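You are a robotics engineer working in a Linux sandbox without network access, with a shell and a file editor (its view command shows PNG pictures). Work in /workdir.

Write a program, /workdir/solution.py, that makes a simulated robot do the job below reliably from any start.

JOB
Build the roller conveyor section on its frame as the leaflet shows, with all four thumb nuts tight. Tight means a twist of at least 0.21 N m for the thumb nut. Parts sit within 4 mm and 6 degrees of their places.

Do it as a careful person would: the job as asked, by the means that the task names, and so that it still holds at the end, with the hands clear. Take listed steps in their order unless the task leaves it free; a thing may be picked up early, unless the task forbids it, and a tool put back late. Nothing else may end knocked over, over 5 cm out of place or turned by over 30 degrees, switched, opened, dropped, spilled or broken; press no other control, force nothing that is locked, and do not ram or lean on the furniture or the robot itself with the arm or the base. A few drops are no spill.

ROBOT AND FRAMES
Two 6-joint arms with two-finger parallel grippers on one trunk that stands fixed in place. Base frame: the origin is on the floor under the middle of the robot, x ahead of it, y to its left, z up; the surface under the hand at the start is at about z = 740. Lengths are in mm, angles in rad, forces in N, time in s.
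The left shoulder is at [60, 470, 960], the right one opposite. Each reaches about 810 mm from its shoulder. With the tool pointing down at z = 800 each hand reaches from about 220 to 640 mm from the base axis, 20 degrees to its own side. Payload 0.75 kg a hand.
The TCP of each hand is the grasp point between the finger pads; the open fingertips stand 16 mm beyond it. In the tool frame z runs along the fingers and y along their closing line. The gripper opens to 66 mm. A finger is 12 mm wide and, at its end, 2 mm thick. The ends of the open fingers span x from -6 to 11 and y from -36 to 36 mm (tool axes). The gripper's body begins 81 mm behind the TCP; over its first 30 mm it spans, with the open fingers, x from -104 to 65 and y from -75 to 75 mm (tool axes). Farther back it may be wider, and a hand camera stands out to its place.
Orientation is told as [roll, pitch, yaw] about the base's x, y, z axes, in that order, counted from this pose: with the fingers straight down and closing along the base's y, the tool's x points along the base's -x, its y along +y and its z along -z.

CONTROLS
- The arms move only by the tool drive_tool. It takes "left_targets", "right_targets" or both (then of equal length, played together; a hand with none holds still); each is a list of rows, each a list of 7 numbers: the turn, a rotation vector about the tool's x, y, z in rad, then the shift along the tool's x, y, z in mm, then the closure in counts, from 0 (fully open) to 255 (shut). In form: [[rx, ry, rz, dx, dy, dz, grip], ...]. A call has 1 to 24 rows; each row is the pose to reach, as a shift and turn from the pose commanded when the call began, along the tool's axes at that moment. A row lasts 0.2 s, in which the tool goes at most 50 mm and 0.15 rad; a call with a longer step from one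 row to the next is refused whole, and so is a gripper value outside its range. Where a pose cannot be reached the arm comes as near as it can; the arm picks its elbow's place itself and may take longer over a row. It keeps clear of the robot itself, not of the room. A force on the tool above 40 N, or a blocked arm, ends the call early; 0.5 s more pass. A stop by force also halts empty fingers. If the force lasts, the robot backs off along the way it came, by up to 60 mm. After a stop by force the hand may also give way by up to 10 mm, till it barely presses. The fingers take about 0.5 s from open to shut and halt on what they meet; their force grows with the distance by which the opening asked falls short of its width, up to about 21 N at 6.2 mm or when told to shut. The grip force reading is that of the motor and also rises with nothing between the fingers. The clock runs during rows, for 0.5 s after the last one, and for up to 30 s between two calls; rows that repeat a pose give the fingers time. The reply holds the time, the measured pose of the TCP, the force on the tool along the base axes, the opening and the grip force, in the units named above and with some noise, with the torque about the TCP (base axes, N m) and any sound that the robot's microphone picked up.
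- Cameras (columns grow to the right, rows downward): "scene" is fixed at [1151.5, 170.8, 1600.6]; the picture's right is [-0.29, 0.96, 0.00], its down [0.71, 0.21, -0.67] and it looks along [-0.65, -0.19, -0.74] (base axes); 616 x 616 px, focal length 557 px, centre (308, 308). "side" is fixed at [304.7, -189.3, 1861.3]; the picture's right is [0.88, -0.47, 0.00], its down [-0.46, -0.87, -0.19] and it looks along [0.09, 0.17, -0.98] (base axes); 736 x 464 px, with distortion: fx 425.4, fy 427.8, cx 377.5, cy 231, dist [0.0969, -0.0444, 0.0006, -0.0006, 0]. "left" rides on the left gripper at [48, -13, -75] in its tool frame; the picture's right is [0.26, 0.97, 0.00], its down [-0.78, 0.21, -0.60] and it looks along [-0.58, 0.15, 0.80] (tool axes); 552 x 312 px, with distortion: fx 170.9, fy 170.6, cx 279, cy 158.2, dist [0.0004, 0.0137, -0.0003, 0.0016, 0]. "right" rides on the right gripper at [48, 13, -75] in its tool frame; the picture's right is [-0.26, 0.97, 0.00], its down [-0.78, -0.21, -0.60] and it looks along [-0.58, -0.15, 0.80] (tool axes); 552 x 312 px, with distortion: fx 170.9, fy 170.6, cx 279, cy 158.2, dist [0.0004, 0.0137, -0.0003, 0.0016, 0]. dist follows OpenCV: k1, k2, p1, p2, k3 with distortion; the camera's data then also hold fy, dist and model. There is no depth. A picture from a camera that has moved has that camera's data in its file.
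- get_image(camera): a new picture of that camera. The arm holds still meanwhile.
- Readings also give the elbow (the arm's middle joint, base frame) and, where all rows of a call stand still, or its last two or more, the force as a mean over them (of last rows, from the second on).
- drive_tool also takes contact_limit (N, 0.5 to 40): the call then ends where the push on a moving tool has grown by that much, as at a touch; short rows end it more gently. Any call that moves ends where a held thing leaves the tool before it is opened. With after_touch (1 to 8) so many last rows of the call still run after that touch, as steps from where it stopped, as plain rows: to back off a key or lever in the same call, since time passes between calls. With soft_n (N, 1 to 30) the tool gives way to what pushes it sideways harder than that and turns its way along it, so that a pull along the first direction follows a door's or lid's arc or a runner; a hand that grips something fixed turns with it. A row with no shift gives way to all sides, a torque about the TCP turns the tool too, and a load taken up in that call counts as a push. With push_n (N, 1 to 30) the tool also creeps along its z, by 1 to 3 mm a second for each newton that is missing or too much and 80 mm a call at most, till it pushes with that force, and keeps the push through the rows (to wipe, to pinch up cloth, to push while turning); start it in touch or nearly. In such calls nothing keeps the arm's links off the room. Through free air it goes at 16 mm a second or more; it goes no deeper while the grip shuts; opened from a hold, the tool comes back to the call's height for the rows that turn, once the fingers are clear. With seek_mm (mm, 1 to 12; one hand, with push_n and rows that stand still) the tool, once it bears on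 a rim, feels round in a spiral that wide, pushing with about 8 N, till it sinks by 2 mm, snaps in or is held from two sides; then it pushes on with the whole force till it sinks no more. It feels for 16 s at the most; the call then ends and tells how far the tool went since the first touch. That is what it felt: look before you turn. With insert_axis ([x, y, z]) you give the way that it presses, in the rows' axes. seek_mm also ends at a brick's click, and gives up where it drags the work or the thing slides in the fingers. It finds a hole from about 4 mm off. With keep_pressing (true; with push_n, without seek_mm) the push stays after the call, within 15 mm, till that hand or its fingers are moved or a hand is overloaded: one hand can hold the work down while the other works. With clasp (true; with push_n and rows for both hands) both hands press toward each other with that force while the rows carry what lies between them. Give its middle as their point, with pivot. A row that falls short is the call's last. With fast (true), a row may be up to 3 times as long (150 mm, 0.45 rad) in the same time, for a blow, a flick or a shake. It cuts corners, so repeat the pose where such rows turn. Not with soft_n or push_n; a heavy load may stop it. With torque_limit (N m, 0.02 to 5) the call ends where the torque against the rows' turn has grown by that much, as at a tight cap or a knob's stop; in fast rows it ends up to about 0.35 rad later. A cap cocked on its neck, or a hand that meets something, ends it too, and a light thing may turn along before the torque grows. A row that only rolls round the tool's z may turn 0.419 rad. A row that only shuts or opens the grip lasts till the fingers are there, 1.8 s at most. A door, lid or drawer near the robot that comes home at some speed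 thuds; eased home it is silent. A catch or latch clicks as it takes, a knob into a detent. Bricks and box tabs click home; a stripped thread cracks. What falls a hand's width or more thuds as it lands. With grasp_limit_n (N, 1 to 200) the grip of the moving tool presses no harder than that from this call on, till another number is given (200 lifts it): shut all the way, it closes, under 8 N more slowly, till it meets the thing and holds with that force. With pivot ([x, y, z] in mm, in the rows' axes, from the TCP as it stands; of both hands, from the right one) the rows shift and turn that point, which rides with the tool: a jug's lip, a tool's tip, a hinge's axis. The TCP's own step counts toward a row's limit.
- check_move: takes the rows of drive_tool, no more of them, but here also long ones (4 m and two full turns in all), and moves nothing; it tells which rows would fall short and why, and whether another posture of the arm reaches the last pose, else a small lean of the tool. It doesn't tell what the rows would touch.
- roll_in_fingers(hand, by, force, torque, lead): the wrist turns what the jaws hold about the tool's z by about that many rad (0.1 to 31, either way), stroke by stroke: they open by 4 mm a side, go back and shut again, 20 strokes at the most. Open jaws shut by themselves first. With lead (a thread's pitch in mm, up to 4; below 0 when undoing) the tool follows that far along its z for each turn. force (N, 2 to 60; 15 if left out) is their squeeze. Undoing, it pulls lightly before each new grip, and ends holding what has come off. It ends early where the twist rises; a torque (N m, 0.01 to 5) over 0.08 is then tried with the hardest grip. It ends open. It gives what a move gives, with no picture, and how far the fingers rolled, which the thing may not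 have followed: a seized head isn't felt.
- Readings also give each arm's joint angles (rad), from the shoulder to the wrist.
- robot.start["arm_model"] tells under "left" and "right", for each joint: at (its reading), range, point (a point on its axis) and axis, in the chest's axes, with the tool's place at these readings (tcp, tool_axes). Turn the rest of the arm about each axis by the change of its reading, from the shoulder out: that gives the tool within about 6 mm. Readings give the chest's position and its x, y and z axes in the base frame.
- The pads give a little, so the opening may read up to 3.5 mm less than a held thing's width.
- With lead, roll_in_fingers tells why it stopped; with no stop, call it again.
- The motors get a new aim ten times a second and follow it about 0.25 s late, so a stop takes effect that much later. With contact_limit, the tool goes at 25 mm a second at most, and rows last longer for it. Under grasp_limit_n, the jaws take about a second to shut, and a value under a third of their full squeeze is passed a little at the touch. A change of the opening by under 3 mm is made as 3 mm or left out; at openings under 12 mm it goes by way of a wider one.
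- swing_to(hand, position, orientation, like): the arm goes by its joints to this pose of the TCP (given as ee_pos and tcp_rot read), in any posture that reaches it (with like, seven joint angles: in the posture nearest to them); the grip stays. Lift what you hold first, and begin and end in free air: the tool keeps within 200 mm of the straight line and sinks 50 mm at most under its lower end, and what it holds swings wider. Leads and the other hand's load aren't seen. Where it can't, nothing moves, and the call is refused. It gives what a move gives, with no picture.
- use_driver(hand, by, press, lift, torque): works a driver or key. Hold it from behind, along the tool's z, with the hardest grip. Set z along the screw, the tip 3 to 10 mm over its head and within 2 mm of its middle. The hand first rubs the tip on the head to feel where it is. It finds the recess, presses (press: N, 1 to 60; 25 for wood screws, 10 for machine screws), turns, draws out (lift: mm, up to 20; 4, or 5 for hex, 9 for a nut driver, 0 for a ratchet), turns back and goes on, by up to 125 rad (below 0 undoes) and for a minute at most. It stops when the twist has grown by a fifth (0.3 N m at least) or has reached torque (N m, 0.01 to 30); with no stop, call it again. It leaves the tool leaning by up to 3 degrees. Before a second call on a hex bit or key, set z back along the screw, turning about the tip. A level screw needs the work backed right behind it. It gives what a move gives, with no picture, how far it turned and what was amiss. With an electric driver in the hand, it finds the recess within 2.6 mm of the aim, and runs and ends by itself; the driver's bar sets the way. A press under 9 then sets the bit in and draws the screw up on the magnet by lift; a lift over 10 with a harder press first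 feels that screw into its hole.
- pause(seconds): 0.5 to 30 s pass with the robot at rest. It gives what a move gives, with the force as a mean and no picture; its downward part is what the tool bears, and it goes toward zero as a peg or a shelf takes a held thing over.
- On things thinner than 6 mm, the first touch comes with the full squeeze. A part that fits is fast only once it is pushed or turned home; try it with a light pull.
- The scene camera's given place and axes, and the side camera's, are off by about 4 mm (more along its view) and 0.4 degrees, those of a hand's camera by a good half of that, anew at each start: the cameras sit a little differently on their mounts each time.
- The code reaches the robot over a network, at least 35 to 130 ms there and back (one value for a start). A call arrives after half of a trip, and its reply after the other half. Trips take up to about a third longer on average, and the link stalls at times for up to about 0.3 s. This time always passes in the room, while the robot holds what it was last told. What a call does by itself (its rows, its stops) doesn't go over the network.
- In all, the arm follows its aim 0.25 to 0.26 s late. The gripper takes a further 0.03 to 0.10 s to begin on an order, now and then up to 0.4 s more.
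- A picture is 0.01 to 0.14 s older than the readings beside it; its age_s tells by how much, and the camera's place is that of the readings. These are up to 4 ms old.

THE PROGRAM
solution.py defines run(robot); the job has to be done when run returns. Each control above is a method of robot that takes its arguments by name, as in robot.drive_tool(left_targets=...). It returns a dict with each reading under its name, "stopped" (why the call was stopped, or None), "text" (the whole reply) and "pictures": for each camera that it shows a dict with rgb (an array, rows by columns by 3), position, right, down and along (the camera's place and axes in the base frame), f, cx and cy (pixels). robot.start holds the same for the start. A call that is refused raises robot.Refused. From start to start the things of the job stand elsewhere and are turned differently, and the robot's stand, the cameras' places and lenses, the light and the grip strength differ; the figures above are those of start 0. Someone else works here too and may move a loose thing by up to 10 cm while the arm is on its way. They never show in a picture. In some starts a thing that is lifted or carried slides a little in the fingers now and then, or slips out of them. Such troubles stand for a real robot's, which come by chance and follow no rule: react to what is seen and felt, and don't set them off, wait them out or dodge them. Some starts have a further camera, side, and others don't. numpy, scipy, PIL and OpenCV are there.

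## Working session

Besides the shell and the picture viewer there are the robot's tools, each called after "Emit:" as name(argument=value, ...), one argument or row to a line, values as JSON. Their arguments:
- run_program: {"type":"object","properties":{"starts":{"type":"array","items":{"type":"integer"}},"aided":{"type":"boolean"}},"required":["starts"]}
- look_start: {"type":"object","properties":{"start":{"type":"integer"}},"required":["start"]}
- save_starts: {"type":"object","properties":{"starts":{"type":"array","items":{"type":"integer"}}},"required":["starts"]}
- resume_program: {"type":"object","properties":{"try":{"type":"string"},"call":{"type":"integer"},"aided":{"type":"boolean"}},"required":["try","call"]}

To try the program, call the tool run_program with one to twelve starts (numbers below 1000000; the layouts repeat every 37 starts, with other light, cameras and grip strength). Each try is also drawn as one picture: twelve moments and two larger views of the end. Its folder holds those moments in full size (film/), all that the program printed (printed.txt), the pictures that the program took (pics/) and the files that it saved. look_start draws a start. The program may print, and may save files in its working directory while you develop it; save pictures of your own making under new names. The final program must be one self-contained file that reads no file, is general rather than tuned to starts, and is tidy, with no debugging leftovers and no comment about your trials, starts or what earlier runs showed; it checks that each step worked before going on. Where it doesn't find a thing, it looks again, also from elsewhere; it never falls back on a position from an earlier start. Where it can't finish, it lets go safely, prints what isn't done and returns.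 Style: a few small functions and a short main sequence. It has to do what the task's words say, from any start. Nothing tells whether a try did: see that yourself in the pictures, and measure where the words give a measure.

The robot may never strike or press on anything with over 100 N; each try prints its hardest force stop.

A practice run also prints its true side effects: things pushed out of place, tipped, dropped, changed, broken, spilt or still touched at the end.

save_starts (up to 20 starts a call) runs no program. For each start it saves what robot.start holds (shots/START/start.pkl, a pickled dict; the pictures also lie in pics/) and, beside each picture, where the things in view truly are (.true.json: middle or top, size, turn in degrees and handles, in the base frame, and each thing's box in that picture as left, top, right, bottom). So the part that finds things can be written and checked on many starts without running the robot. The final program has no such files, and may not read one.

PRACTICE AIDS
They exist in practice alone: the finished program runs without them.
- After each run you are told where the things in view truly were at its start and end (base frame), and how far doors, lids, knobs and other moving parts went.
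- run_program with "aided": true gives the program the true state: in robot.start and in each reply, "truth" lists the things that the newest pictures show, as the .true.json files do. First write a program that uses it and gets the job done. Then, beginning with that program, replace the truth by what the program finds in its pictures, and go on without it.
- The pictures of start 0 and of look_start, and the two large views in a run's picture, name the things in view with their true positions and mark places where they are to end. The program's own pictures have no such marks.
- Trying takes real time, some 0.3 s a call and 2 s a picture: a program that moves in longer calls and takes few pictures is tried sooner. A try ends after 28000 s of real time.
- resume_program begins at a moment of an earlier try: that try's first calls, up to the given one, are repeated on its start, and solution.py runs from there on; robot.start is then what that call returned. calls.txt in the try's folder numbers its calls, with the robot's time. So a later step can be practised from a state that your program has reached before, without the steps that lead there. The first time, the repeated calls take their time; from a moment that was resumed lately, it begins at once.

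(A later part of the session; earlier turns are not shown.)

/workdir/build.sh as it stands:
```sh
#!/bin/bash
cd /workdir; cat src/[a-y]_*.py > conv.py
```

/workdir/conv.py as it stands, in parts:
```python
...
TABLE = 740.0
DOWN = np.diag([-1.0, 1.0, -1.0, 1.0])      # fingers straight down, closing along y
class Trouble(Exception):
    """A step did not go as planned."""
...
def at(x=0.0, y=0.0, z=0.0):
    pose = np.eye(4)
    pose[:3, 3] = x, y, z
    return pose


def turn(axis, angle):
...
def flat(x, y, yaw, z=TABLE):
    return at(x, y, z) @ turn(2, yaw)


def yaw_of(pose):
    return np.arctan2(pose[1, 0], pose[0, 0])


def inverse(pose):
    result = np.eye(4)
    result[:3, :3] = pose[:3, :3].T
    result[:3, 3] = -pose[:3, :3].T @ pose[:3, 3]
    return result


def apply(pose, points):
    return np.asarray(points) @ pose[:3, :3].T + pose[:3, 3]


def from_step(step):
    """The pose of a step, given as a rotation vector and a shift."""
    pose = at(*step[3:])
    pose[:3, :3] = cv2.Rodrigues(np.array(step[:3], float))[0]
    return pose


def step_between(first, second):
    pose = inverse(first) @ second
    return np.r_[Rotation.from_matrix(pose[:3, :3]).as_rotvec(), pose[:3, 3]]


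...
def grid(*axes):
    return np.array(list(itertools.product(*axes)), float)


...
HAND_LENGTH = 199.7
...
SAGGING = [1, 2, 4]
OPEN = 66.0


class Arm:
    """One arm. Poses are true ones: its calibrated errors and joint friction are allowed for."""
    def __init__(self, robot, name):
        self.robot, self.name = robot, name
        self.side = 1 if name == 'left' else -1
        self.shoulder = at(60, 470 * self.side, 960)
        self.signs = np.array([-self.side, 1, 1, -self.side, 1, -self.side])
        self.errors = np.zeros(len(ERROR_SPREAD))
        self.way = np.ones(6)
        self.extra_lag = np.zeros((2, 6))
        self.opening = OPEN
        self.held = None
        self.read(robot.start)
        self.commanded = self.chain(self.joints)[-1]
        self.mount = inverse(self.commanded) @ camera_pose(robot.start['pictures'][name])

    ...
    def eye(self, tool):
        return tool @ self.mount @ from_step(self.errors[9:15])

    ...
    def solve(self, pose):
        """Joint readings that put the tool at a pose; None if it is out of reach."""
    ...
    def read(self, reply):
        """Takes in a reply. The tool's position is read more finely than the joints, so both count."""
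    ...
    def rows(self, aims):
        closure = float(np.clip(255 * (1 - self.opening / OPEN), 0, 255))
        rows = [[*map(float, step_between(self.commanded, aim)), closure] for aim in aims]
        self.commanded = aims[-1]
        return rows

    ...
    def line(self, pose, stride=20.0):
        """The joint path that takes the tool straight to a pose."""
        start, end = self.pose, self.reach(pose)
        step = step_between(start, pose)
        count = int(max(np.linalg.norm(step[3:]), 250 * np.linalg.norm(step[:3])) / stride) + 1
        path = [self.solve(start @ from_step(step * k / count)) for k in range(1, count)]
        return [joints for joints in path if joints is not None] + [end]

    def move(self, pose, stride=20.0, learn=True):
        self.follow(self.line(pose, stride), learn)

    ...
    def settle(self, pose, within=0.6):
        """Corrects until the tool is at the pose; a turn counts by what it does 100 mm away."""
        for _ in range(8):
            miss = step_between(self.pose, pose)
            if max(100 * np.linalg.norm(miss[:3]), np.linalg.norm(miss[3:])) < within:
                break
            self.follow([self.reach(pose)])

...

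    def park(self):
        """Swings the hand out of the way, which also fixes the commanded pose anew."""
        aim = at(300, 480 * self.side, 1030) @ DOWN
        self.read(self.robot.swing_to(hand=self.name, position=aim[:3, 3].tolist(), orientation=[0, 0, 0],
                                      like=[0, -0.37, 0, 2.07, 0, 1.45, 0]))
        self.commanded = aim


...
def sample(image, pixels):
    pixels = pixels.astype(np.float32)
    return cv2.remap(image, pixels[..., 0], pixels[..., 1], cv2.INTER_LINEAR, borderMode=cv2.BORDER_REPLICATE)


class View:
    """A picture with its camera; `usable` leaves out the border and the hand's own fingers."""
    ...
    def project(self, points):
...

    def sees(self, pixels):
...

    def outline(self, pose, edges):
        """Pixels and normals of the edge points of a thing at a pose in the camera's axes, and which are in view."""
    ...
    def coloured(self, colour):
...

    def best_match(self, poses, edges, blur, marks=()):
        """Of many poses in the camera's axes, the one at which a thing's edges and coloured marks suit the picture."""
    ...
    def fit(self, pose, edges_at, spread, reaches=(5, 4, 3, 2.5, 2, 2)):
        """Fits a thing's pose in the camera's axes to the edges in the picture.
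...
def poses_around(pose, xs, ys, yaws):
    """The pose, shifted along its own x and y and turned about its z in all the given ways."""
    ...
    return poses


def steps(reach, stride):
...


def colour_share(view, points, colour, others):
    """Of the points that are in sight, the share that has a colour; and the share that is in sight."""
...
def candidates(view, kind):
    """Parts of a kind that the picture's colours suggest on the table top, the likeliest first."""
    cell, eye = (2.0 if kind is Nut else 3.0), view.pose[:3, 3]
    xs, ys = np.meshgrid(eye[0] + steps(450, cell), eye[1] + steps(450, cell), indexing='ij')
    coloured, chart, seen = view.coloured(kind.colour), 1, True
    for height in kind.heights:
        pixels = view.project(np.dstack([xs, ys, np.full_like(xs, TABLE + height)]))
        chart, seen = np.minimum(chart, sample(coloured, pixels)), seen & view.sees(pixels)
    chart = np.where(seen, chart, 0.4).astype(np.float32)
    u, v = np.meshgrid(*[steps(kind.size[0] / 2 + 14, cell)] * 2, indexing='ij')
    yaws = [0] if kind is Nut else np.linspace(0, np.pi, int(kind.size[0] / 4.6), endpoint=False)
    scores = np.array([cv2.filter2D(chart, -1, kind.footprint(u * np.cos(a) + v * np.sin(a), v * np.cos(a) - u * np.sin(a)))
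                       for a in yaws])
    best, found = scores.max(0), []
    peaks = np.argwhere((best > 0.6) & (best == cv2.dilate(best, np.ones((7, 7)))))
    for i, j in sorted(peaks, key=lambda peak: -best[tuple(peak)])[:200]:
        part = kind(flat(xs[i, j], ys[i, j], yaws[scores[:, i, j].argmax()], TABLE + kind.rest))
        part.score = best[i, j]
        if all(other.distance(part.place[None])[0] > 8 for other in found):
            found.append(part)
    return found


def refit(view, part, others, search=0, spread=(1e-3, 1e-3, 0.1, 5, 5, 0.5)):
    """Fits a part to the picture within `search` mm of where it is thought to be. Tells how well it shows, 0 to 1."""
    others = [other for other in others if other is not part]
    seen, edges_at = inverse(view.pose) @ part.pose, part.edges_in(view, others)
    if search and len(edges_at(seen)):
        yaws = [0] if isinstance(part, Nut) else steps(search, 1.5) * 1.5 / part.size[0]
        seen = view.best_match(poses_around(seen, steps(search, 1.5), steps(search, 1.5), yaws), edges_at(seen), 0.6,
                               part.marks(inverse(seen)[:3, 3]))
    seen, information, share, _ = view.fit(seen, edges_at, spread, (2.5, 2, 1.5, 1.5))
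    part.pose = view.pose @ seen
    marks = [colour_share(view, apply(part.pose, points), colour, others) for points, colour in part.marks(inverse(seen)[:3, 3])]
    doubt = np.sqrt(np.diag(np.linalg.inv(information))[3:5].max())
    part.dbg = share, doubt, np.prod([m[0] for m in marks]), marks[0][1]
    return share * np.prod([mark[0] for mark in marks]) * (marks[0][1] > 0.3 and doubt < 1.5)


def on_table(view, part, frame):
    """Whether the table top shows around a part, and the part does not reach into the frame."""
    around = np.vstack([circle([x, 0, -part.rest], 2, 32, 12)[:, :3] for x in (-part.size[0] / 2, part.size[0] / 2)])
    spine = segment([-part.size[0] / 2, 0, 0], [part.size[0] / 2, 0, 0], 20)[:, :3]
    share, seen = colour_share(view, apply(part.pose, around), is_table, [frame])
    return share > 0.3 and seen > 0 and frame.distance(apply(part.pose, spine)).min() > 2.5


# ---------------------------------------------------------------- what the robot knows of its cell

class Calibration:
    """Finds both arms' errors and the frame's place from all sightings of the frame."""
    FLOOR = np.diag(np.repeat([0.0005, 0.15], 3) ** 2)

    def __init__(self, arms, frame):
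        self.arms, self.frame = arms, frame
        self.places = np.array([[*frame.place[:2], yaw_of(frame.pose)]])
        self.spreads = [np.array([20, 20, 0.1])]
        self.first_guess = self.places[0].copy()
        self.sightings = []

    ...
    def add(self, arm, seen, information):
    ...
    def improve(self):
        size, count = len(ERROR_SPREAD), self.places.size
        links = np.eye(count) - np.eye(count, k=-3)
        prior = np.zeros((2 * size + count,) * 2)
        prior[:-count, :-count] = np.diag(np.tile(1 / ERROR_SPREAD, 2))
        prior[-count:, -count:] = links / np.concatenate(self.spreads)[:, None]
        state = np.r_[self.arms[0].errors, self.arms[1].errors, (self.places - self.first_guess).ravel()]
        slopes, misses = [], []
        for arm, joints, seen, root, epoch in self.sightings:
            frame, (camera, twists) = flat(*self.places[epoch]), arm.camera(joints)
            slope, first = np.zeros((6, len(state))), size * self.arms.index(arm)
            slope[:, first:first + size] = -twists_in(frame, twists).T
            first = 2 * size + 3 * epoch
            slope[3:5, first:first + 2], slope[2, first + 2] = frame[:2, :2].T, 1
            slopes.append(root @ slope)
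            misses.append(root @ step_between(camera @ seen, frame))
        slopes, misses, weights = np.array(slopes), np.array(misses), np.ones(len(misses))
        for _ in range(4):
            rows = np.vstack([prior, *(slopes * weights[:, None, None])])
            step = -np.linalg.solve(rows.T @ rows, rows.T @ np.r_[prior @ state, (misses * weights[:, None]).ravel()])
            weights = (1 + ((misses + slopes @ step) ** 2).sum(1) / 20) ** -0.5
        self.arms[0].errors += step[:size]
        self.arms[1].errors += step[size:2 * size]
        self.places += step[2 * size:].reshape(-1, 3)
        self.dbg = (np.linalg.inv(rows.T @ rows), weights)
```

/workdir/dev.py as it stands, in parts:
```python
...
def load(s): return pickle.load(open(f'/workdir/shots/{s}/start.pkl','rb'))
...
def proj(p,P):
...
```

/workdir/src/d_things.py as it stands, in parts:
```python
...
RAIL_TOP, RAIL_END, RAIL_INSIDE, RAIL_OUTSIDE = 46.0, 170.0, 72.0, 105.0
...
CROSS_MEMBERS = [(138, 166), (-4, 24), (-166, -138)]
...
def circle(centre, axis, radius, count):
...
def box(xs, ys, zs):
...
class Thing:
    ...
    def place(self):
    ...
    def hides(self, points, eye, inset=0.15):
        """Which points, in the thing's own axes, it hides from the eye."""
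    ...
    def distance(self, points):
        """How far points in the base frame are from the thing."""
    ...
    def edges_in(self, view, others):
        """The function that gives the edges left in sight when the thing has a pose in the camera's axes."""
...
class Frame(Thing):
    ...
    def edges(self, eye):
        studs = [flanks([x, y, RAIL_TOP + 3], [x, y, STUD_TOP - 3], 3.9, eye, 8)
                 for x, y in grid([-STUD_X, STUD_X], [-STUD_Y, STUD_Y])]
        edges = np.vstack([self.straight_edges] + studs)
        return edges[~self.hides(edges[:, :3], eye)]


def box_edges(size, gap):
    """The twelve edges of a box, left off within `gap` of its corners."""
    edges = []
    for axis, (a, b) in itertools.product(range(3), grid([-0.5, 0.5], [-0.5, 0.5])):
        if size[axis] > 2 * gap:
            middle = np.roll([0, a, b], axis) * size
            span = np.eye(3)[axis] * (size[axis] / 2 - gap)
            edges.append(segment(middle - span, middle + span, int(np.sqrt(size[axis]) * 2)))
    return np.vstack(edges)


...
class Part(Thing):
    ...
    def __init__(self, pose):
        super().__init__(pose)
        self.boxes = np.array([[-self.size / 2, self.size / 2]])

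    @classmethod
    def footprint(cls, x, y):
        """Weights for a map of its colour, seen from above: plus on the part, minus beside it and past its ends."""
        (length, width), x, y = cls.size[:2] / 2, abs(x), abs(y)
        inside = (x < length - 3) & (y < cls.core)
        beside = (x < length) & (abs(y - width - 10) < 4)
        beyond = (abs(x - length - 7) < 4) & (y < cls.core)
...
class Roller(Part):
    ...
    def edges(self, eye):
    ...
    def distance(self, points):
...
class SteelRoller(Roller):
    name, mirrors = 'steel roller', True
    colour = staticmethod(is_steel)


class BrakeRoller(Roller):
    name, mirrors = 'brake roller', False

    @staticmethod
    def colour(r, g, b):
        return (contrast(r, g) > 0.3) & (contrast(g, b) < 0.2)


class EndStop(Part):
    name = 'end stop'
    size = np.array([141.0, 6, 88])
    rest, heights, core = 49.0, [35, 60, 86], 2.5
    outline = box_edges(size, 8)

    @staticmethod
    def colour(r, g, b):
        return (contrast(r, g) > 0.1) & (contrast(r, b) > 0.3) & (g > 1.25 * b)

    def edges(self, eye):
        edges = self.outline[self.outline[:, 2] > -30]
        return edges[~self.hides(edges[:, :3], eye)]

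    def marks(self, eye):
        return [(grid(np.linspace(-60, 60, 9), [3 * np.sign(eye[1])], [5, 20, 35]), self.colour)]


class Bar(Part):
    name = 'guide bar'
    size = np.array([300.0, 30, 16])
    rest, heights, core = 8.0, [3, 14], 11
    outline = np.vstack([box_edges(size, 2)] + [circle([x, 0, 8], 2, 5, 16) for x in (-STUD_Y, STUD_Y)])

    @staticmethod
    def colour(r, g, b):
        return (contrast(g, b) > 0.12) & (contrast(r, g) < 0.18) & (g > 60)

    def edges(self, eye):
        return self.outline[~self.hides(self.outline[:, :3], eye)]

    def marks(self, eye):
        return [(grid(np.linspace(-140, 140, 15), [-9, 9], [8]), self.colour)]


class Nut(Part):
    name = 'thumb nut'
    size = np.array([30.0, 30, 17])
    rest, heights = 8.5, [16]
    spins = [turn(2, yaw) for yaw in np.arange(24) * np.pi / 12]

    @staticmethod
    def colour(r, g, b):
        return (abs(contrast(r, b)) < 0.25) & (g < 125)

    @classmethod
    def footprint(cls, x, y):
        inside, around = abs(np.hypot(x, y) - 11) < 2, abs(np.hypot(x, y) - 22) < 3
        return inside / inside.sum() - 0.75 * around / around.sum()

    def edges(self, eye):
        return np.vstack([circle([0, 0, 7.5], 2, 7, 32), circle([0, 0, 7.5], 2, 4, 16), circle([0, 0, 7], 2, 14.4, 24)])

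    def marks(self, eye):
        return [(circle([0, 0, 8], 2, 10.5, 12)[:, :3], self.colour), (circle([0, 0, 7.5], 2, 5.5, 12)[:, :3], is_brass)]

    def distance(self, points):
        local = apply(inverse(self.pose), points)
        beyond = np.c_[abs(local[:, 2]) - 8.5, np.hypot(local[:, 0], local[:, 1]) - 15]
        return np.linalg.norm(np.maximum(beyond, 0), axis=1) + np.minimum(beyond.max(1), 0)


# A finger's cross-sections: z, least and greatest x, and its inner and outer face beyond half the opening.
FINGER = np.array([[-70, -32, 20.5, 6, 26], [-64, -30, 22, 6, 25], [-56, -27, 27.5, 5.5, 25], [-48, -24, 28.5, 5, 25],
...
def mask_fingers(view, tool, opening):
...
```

View /workdir/v/g.png

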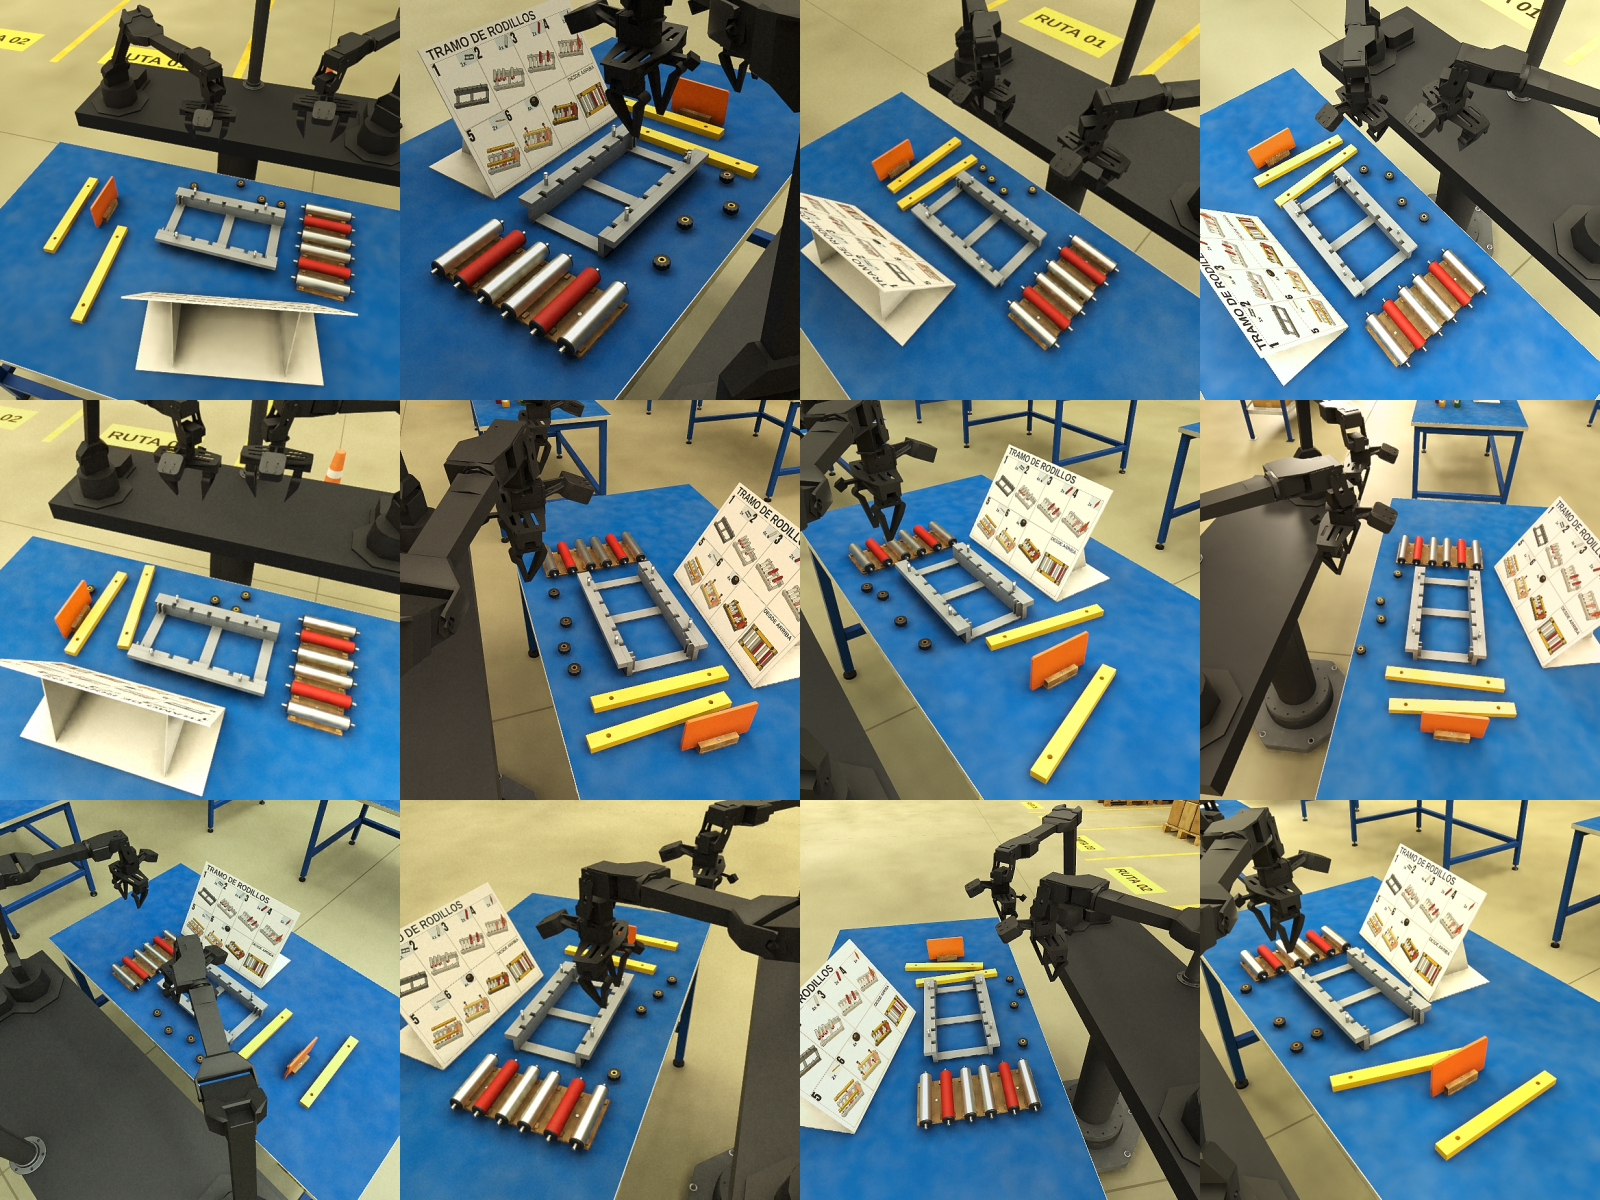

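```bash
cd /workdir && python - <<'E'
import dev,cv2,numpy as np
from scipy.optimize import least_squares as ls
st=dev.load(0); A,B=st['pictures']['scene'],st['pictures']['side']; k=464/616
sd=lambda u,v:np.array([(u-616)*k,v*k])
for z in (800,833,860):
    print(z,ls(lambda p:dev.proj(B,[*p,z])-sd(868,85),[100,600]).x,ls(lambda p:dev.proj(B,[*p,z])-sd(1075,560),[100,0]).x,ls(lambda p:dev.proj(A,[*p,z])-[115,171],[100,-600]).x,ls(lambda p:dev.proj(A,[*p,z])-[600,264],[100,0]).x)
print(dev.proj(A,[[60,-470,833],[60,-470,960]]))
print([k for k in st if k not in('pictures',)])
print(st['arm_model']['left'])
E
ls runs/013_start28; head -30 runs/013_start28/calls.txt
```

```text
800 [173.05174963 628.61986344] [ 128.46673305 -364.44813275] [ 143.13859874 -635.88473885] [155.8690092  513.25219011]
833 [177.14521261 603.18751114] [ 133.94651993 -359.00208698] [ 184.70233376 -602.63393148] [196.90800832 499.13662394]
860 [180.49440959 582.3792229 ] [ 138.42998191 -354.54623135] [ 218.70902602 -575.42872545] [230.48537124 487.58752435]
[[187.53287013 152.37075301]
 [178.85401031 104.53214655]]
['stopped', 'text', 'clock', 'left_ee_pos', 'left_tcp_rot', 'left_wrist_force', 'left_moment', 'left_gripper_width', 'left_gripper_force', 'left_joint angles', 'left_elbow', 'right_ee_pos', 'right_tcp_rot', 'right_wrist_force', 'right_moment', 'right_gripper_width', 'right_gripper_force', 'right_joint angles', 'right_elbow', 'chest position', 'chest axes', 'arm_model']
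{'at': [0.67108, -0.02199, 0.0, 1.70414, -0.0007, 1.46939, 0.66881], 'range': [[-3.05433, 3.05433], [-1.81514, 1.22173], [0.0, 0.0], [0.03491, 3.10669], [-3.05433, 3.05433], [-1.8326, 2.19911], [-3.05433, 3.05433]], 'point': [[60.0, 470.0, -48.0], [60.0, 470.0, 0.0], [60.0, 470.0, 0.0], [101.4, 437.1, 301.2], [257.1, 313.5, 279.0], [334.9, 251.7, 267.9], [334.2, 252.4, 163.2]], 'axis': [[0.0, 0.0, -1.0], [0.6218, 0.7831, 0.0], [0.0, 0.0, 0.0], [0.6218, 0.7831, 0.0], [-0.7783, 0.618, 0.111], [0.6219, 0.7831, 0.0008], [0.0072, -0.0067, 1.0]], 'slides': [False, False, False, False, False, False, False], 'tcp': [333.6, 253.0, 68.2], 'tool_axes': [[-1.0, 0.0016, 0.0064], [0.0017, 1.0, 0.0067], [-0.0064, 0.0067, -1.0]]}
calls.txt
film
film.png
log.pkl
pics
printed.txt
solution.py
1 1.4 s swing_to
2 3.8 s swing_to
3 3.8 s get_image
4 7.9 s drive_tool
5 8.0 s get_image
6 12.6 s drive_tool
7 12.6 s get_image
8 18.2 s drive_tool
9 19.4 s drive_tool
10 19.5 s get_image
11 25.1 s drive_tool
12 26.5 s drive_tool
13 26.6 s get_image
14 31.0 s drive_tool
15 31.0 s get_image
16 34.1 s drive_tool
17 34.2 s get_image
18 39.6 s drive_tool
19 40.4 s drive_tool
20 40.5 s get_image
21 41.9 s drive_tool
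22 42.0 s get_image
23 44.3 s drive_tool
24 44.3 s get_image
25 46.8 s drive_tool
26 46.9 s get_image
27 48.7 s drive_tool
28 48.8 s get_image
29 51.9 s drive_tool
30 52.0 s get_image
```

```bash
cd /workdir && python - <<'E'
p='src/e_find.py'; s=open(p).read()
s=s.replace("        part.score = best[i, j]\n","")
s=s[:s.index("def refit")]+'''def refit(view, part, others, search=0, spread=(1e-3, 1e-3, 0.1, 5, 5, 0.5)):
    """Fits a part to the picture within `search` mm of where it is thought to be. Tells how well it shows, 0 to 1."""
    others = [other for other in others if other is not part]
    seen, edges_at = inverse(view.pose) @ part.pose, part.edges_in(view, others)
    if search and len(edges_at(seen)):
        yaws = [0] if isinstance(part, Nut) else steps(search, 1.5) * 1.5 / part.size[0]
        poses = poses_around(seen, steps(search, 1.5), steps(search, 1.5), yaws)
        seen = view.best_match(poses, edges_at(seen), 0.6, part.marks(inverse(seen)[:3, 3]))
    seen, information, share, _ = view.fit(seen, edges_at, spread, (2.5, 2, 1.5, 1.5))
    part.pose = view.pose @ seen
    part.doubt = np.sqrt(np.diag(np.linalg.inv(information))[3:5].max())
    marks = [colour_share(view, apply(part.pose, points), colour, others) for points, colour in part.marks(inverse(seen)[:3, 3])]
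    return share * np.prod([mark[0] for mark in marks]) * (marks[0][1] > 0.25)


def on_table(view, part, frame):
    """Whether the table top shows around both ends of a part, and the part does not reach into the frame."""
    ends = [colour_share(view, apply(part.pose, circle([x, 0, -part.rest], 2, 32, 16)[:, :3]), is_table, [frame])
            for x in (-part.size[0] / 2, part.size[0] / 2)]
    return all(share > 0.25 for share, _ in ends) and frame.distance(part.spine()).min() > 8


def parts_in(view, kind, frame):
    """The loose parts of a kind that a picture shows, each with the quality of its sighting."""
    found = [part for part in candidates(view, kind) if on_table(view, part, frame)][:kind.count + 4]
    for part in found:
        part.quality = refit(view, part, [frame], 9) * on_table(view, part, frame) / (1 + (part.doubt / 0.8) ** 4)
    return [part for part in found if part.quality > 0.3]
'''
open(p,'w').write(s)

p='src/d_things.py'; s=open(p).read()
s=s.replace('''        self.boxes = np.array([[-self.size / 2, self.size / 2]])
''','''        self.boxes = np.array([[-self.size / 2, self.size / 2]])
        self.seat = None      # its pose in the frame's axes once it lies there
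        self.quality = self.doubt = 0.0

    def spine(self):
        reach = (self.size[0] - self.size[1]) / 2
        return apply(self.pose, grid(np.linspace(-reach, reach, 1 + int(reach / 5)), [0], [0]))
''')
s=s.replace("name, mirrors = 'steel roller', True","name, count, mirrors = 'steel roller', 4, True").replace("name, mirrors = 'brake roller', False","name, count, mirrors = 'brake roller', 2, False")
s=s.replace("name = 'end stop'","name, count = 'end stop', 1").replace("name = 'guide bar'","name, count = 'guide bar', 2").replace("name = 'thumb nut'","name, count = 'thumb nut', 4")
s=s.replace('''        return edges[~self.hides(edges[:, :3], eye)]


def box_edges''','''        return edges[~self.hides(edges[:, :3], eye)]

    @staticmethod
    def marks():
        rails = grid([-95, 95], np.linspace(-160, 160, 17), [RAIL_TOP])
        members = grid(np.linspace(-40, 40, 5), np.mean(CROSS_MEMBERS, 1), [5])
        windows = grid([-30, 0, 30], [-100, -70, -40, 55, 80, 105], [0])
        return [(rails, is_steel), (members, is_steel), (windows, is_table)]


def box_edges''')
s=s.replace('''def box_edges''','''class Fixture(Thing):
    """Something that the hands only have to keep away from."""

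    def __init__(self, boxes):
        super().__init__(np.eye(4))
        self.boxes = np.array(boxes)


def box_edges''')
s=s.replace("# A finger's cross","KINDS = [SteelRoller, BrakeRoller, EndStop, Bar, Nut]\n\n# A finger's cross")
open(p,'w').write(s)

p='src/f_calib.py'; s=open(p).read()
s=s.replace("np.array([20, 20, 0.1])","np.array([60, 60, 0.2])").replace("        self.dbg = (np.linalg.inv(rows.T @ rows), weights)\n","")
open(p,'w').write(s)

p='src/b_arm.py'; s=open(p).read()
s=s.replace('''        """The joint path that takes the tool straight to a pose."""
        start, end = self.pose, self.reach(pose)
        step = step_between(start, pose)
        count = int(max(np.linalg.norm(step[3:]), 250 * np.linalg.norm(step[:3])) / stride) + 1
        path = [self.solve(start @ from_step(step * k / count)) for k in range(1, count)]
''','''        """The joint path that takes the wrist straight to where it belongs for a pose."""
        wrist, end = self.pose @ at(z=-HAND_LENGTH), self.reach(pose)
        step = step_between(wrist, pose @ at(z=-HAND_LENGTH))
        count = int(max(np.linalg.norm(step[3:]), 250 * np.linalg.norm(step[:3])) / stride) + 1
        path = [self.solve(wrist @ from_step(step * k / count) @ at(z=HAND_LENGTH)) for k in range(1, count)]
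''')
s=s.replace('''        """Corrects until the tool is at the pose; a turn counts by what it does 100 mm away."""
        for _ in range(8):
            miss = step_between(self.pose, pose)
            if max(100 * np.linalg.norm(miss[:3]), np.linalg.norm(miss[3:])) < within:
                break
''','''        """Corrects until the tool is at the pose; a turn counts by what it does 100 mm away, height by a third."""
        for _ in range(8):
            tilt, miss = step_between(self.pose, pose)[:3], (pose - self.pose)[:3, 3] * [1, 1, 1 / 3]
            if max(100 * np.linalg.norm(tilt), np.linalg.norm(miss)) < within:
                break
''')
s=s.replace('''    def park(self):''','''    def raised(self, pose, height):
        """The pose at another height, drawn towards the shoulder as far as is needed to reach it."""
        pose = at(z=height - pose[2, 3]) @ pose
        inward = np.r_[(self.shoulder - pose)[:2, 3], 0]
        for share in np.arange(0, 0.5, 0.005):
            if self.solve(at(*share * inward) @ pose) is not None:
                return at(*share * inward) @ pose
        return pose

    def rise(self):
        if self.pose[2, 3] < TRAVEL - 15:
            self.move(self.raised(self.pose, TRAVEL))

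    def travel(self, pose):
        """Goes to a pose by way of the height at which nothing stands."""
        self.rise()
        over = self.raised(pose, max(TRAVEL, pose[2, 3]))
        (self.move if self.held else self.swing)(over)
        if pose[2, 3] < TRAVEL:
            self.move(pose)
        self.parked = False

    def park(self):''')
s=s.replace("        self.commanded = aim\n","        self.commanded, self.parked = aim, True\n").replace("        self.held = None\n","        self.held = None\n        self.parked = False\n")
s=s.replace("OPEN = 66.0\n","OPEN = 66.0\nTRAVEL = 915.0\n")
open(p,'w').write(s)
E
cat > src/g_cell.py <<'E'


class Cell:
    """The arms, the frame, the parts and the bare places of the table, as the hand cameras have shown them."""
    CHART = grid(np.arange(200, 900, 10), np.arange(-700, 701, 10), [TABLE])

    def __init__(self, robot):
        self.robot = robot
        self.arms = [Arm(robot, 'left'), Arm(robot, 'right')]
        self.frame = Frame(flat(520, 20, 0))
        self.calibration = None
        self.parts = []
        self.fixtures = [Fixture([box([-200, 188], [-610, 610], [785, 836])])]
        self.bare = np.zeros(len(self.CHART), bool)

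    @property
    def things(self):
        return [self.frame] + self.parts + self.fixtures

    def loose(self, kind=Part):
        return [part for part in self.parts if isinstance(part, kind) and part.seat is None]

    def make_way(self, arm):
        for other in self.arms:
            if other is not arm and not other.parked:
                other.rise()
                other.park()

    def picture(self, arm):
        reply = self.robot.get_image(camera=arm.name)
        arm.read(reply)
        view = View(reply['pictures'][arm.name], arm.eye(arm.pose))
        mask_fingers(view, arm.pose, arm.width)
        return view

    def fit_frame(self, view, search, spread):
        seen, edges_at = inverse(view.pose) @ self.frame.pose, self.frame.edges_in(view, self.parts)
        if search and len(edges_at(seen)):
            stride = 6 if search > 20 else 2
            poses = poses_around(seen, steps(search, stride), steps(search, stride), steps(search / 300, stride / 200))
            seen = view.best_match(poses, edges_at(seen), stride / 4, self.frame.marks())
        return view.fit(seen, edges_at, np.repeat(spread, 3), (7, 7, 5, 4, 3, 2.5, 2, 2) if search > 20 else (4, 3, 2.5, 2, 2))

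    def look(self, arm, search=0):
        """Takes a picture. Where the frame shows, it improves the calibration and the frame's place."""
        view = self.picture(arm)
        seen, information, share, count = self.fit_frame(view, search, (0.05, 15))
        view.shows_frame = share > 0.55 and count > 50
        if view.shows_frame:
            if not self.calibration:
                pose = view.pose @ seen
                self.frame.pose = flat(*pose[:2, 3], yaw_of(pose))
                self.calibration = Calibration(self.arms, self.frame)
            self.calibration.add(arm, seen, information)
            view.pose = arm.eye(arm.pose)
            for part in self.parts:
                if part.seat is not None:
                    part.pose = self.frame.pose @ part.seat
        return view

    def look_from(self, arm, position, target, yaw, search=0):
        """Looks at a point from as near to a position as the arm can get."""
        self.make_way(arm)
        position, inward = np.array(position, float), np.r_[330, 400 * arm.side, position[2]] - position
        for share in np.arange(0, 1, 0.03):
            pose = at(*position + share * inward) @ turn(2, yaw) @ DOWN
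            ahead, wanted = pose[:3, :3] @ [-0.26, 0.12 * arm.side, 0.96], target - arm.eye(pose)[:3, 3]
            pose[:3, :3] = cv2.Rodrigues(np.cross(ahead, wanted / np.linalg.norm(wanted)))[0] @ pose[:3, :3]
            if arm.solve(pose) is not None:
                break
        arm.travel(pose)
        return self.look(arm, search)

    def find_frame(self):
        """Looks for the frame from high up, from one place after another."""
        for (y, yaw), arm in itertools.product(((120, 0), (250, -0.7), (0, 0.5)), self.arms):
            x = self.frame.place[0]
            if self.look_from(arm, (x - 170, y * arm.side, 1060), self.frame.place, yaw * arm.side, 150).shows_frame:
                return
        raise Trouble('the frame was not found')

    def calibrate(self, arm):
        """Looks at the frame from all round, at first from far off."""
        k, shown = arm.side, 0
        for x, y, z, yaw in ((-170, 100, 300, 0), (-60, 230, 220, -1.4), (-150, 60, 170, 0.7), (-20, 120, 260, -2.2),
                             (-100, 150, 140, -0.7), (-200, 380, 190, -0.6)):
            middle = self.frame.place
            shown += self.look_from(arm, middle + [x, y * k, z], middle + [0, 20 * k, 30], yaw * k, 48 if shown < 2 else 8).shows_frame
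        if shown < 4:
            raise Trouble(f'the {arm.name} camera did not show the frame often enough')

    def survey(self, arm, kinds, shift=(0, 0)):
        """Looks over the arm's half of the table for loose parts and bare places."""
        k, found = arm.side, []
        for x, y, ahead, yaw in ((-170, 60, 30, 0), (-50, 100, 150, 0), (-30, 330, 0, -1.4), (0, 330, 120, 0), (-130, 350, 40, 0)):
            below = self.middle + [x + shift[0], y * k + shift[1], 0]
            view = self.look_from(arm, below + [0, 0, 320], below + [ahead, 0, 0], yaw * k)
            pixels = view.project(self.CHART)
            self.bare |= view.sees(pixels) & (sample(view.coloured(is_table), pixels[None])[0] > 0.9)
            found += [part for kind in kinds for part in parts_in(view, kind, self.frame)]
        return found

    def take_stock(self, kinds=KINDS):
        """Finds the loose parts of these kinds anew, and looks from other places while any is missing."""
        self.parts = [part for part in self.parts if part not in self.loose(tuple(kinds))]
        for shift in ((0, 0), (70, 60), (-60, -60)):
            found = [part for arm in self.arms for part in self.survey(arm, kinds, shift)]
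            for part in sorted(found, key=lambda part: -part.quality):
                room = all(other.distance(part.spine()).min() > 5 for other in self.parts)
                if room and self.missing(type(part)):
                    self.parts.append(part)
            if not any(map(self.missing, kinds)):
                return
        raise Trouble('not found: ' + ', '.join(kind.name for kind in kinds if self.missing(kind)))

    def missing(self, kind):
        return kind.count - sum(isinstance(part, kind) for part in self.parts)

    def explore(self):
        for arm in self.arms:
            arm.park()
        self.find_frame()
        for arm in self.arms:
            self.calibrate(arm)
        self.middle = self.frame.place.copy()
        self.take_stock()
E
cat > hooks.py <<'E'
"""dev hooks"""
import conv, pickle, time, numpy as np, cv2, os, sys
from conv import *
np.set_printoptions(precision=2,suppress=True,linewidth=170)
class Spy:
    def __init__(s,robot): s.r=robot; s.start=robot.start; s.Refused=robot.Refused; s.n=0; s.last=robot.start; s.truth=robot.start.get('truth')
    def __getattr__(s,k):
        f=getattr(s.r,k)
        def g(**kw):
            s.n+=1; r=f(**kw); s.last=r
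            if r.get('truth'): s.truth=r['truth']
            if r.get('stopped'): print('  [call',s.n,k,'stopped',r['stopped'],']')
            return r
        return g
def overlay(v,things,k=2):
    im=cv2.resize((v.rgb*(.6+.4*v.usable[...,None])+(1-v.usable[...,None])*[0,25,0]).clip(0,255).astype(np.uint8)[:,:,::-1],None,fx=k,fy=k,interpolation=cv2.INTER_CUBIC)
    for t in things:
        if not hasattr(t,'edges'): continue
        T=inverse(v.pose)@t.pose; E=t.edges_in(v,[x for x in things if hasattr(x,'edges')])(T)
        if len(E):
            uv,n,ok=v.outline(T,E)
            for u in uv[ok]: cv2.circle(im,tuple(((u+.5)*k*16-8).astype(int)),14,(255,0,255) if isinstance(t,Frame) else (0,255,0),-1,cv2.LINE_AA,4)
    return im
def dump(cell,name):
    r=cell.robot; cell.robot=None
    for a in cell.arms: a.robot=None
    pickle.dump((cell,r.n),open(name,'wb')); cell.robot=r
    for a in cell.arms: a.robot=r
def restore(robot,path):
    cell,n=pickle.load(open(path,'rb')); cell.robot=robot; robot.n=n
    for a in cell.arms: a.robot=robot
    return cell
E
cat > exp1.py <<'E'
from hooks import *
def run(robot):
    robot=Spy(robot); cell=Cell(robot); t=time.process_time()
    ff=cell.fit_frame; L=[]
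    def f(v,s,sp):
        r=ff(v,s,sp); L.append('%.2f/%d'%r[2:]); return r
    cell.fit_frame=f
    try: cell.explore()
    finally:
        del cell.fit_frame
        print(' '.join(L)); print('cpu %.0f'%(time.process_time()-t),'calls',robot.n,cell.frame.place,' '.join('%s %.2f'%(p.name[:2],p.quality) for p in cell.parts))
    dump(cell,'explored.pkl')
E
./build.sh; cat solution.py
```

```text
import sys
sys.path.insert(0,'/workdir')
from exp1 import run
```

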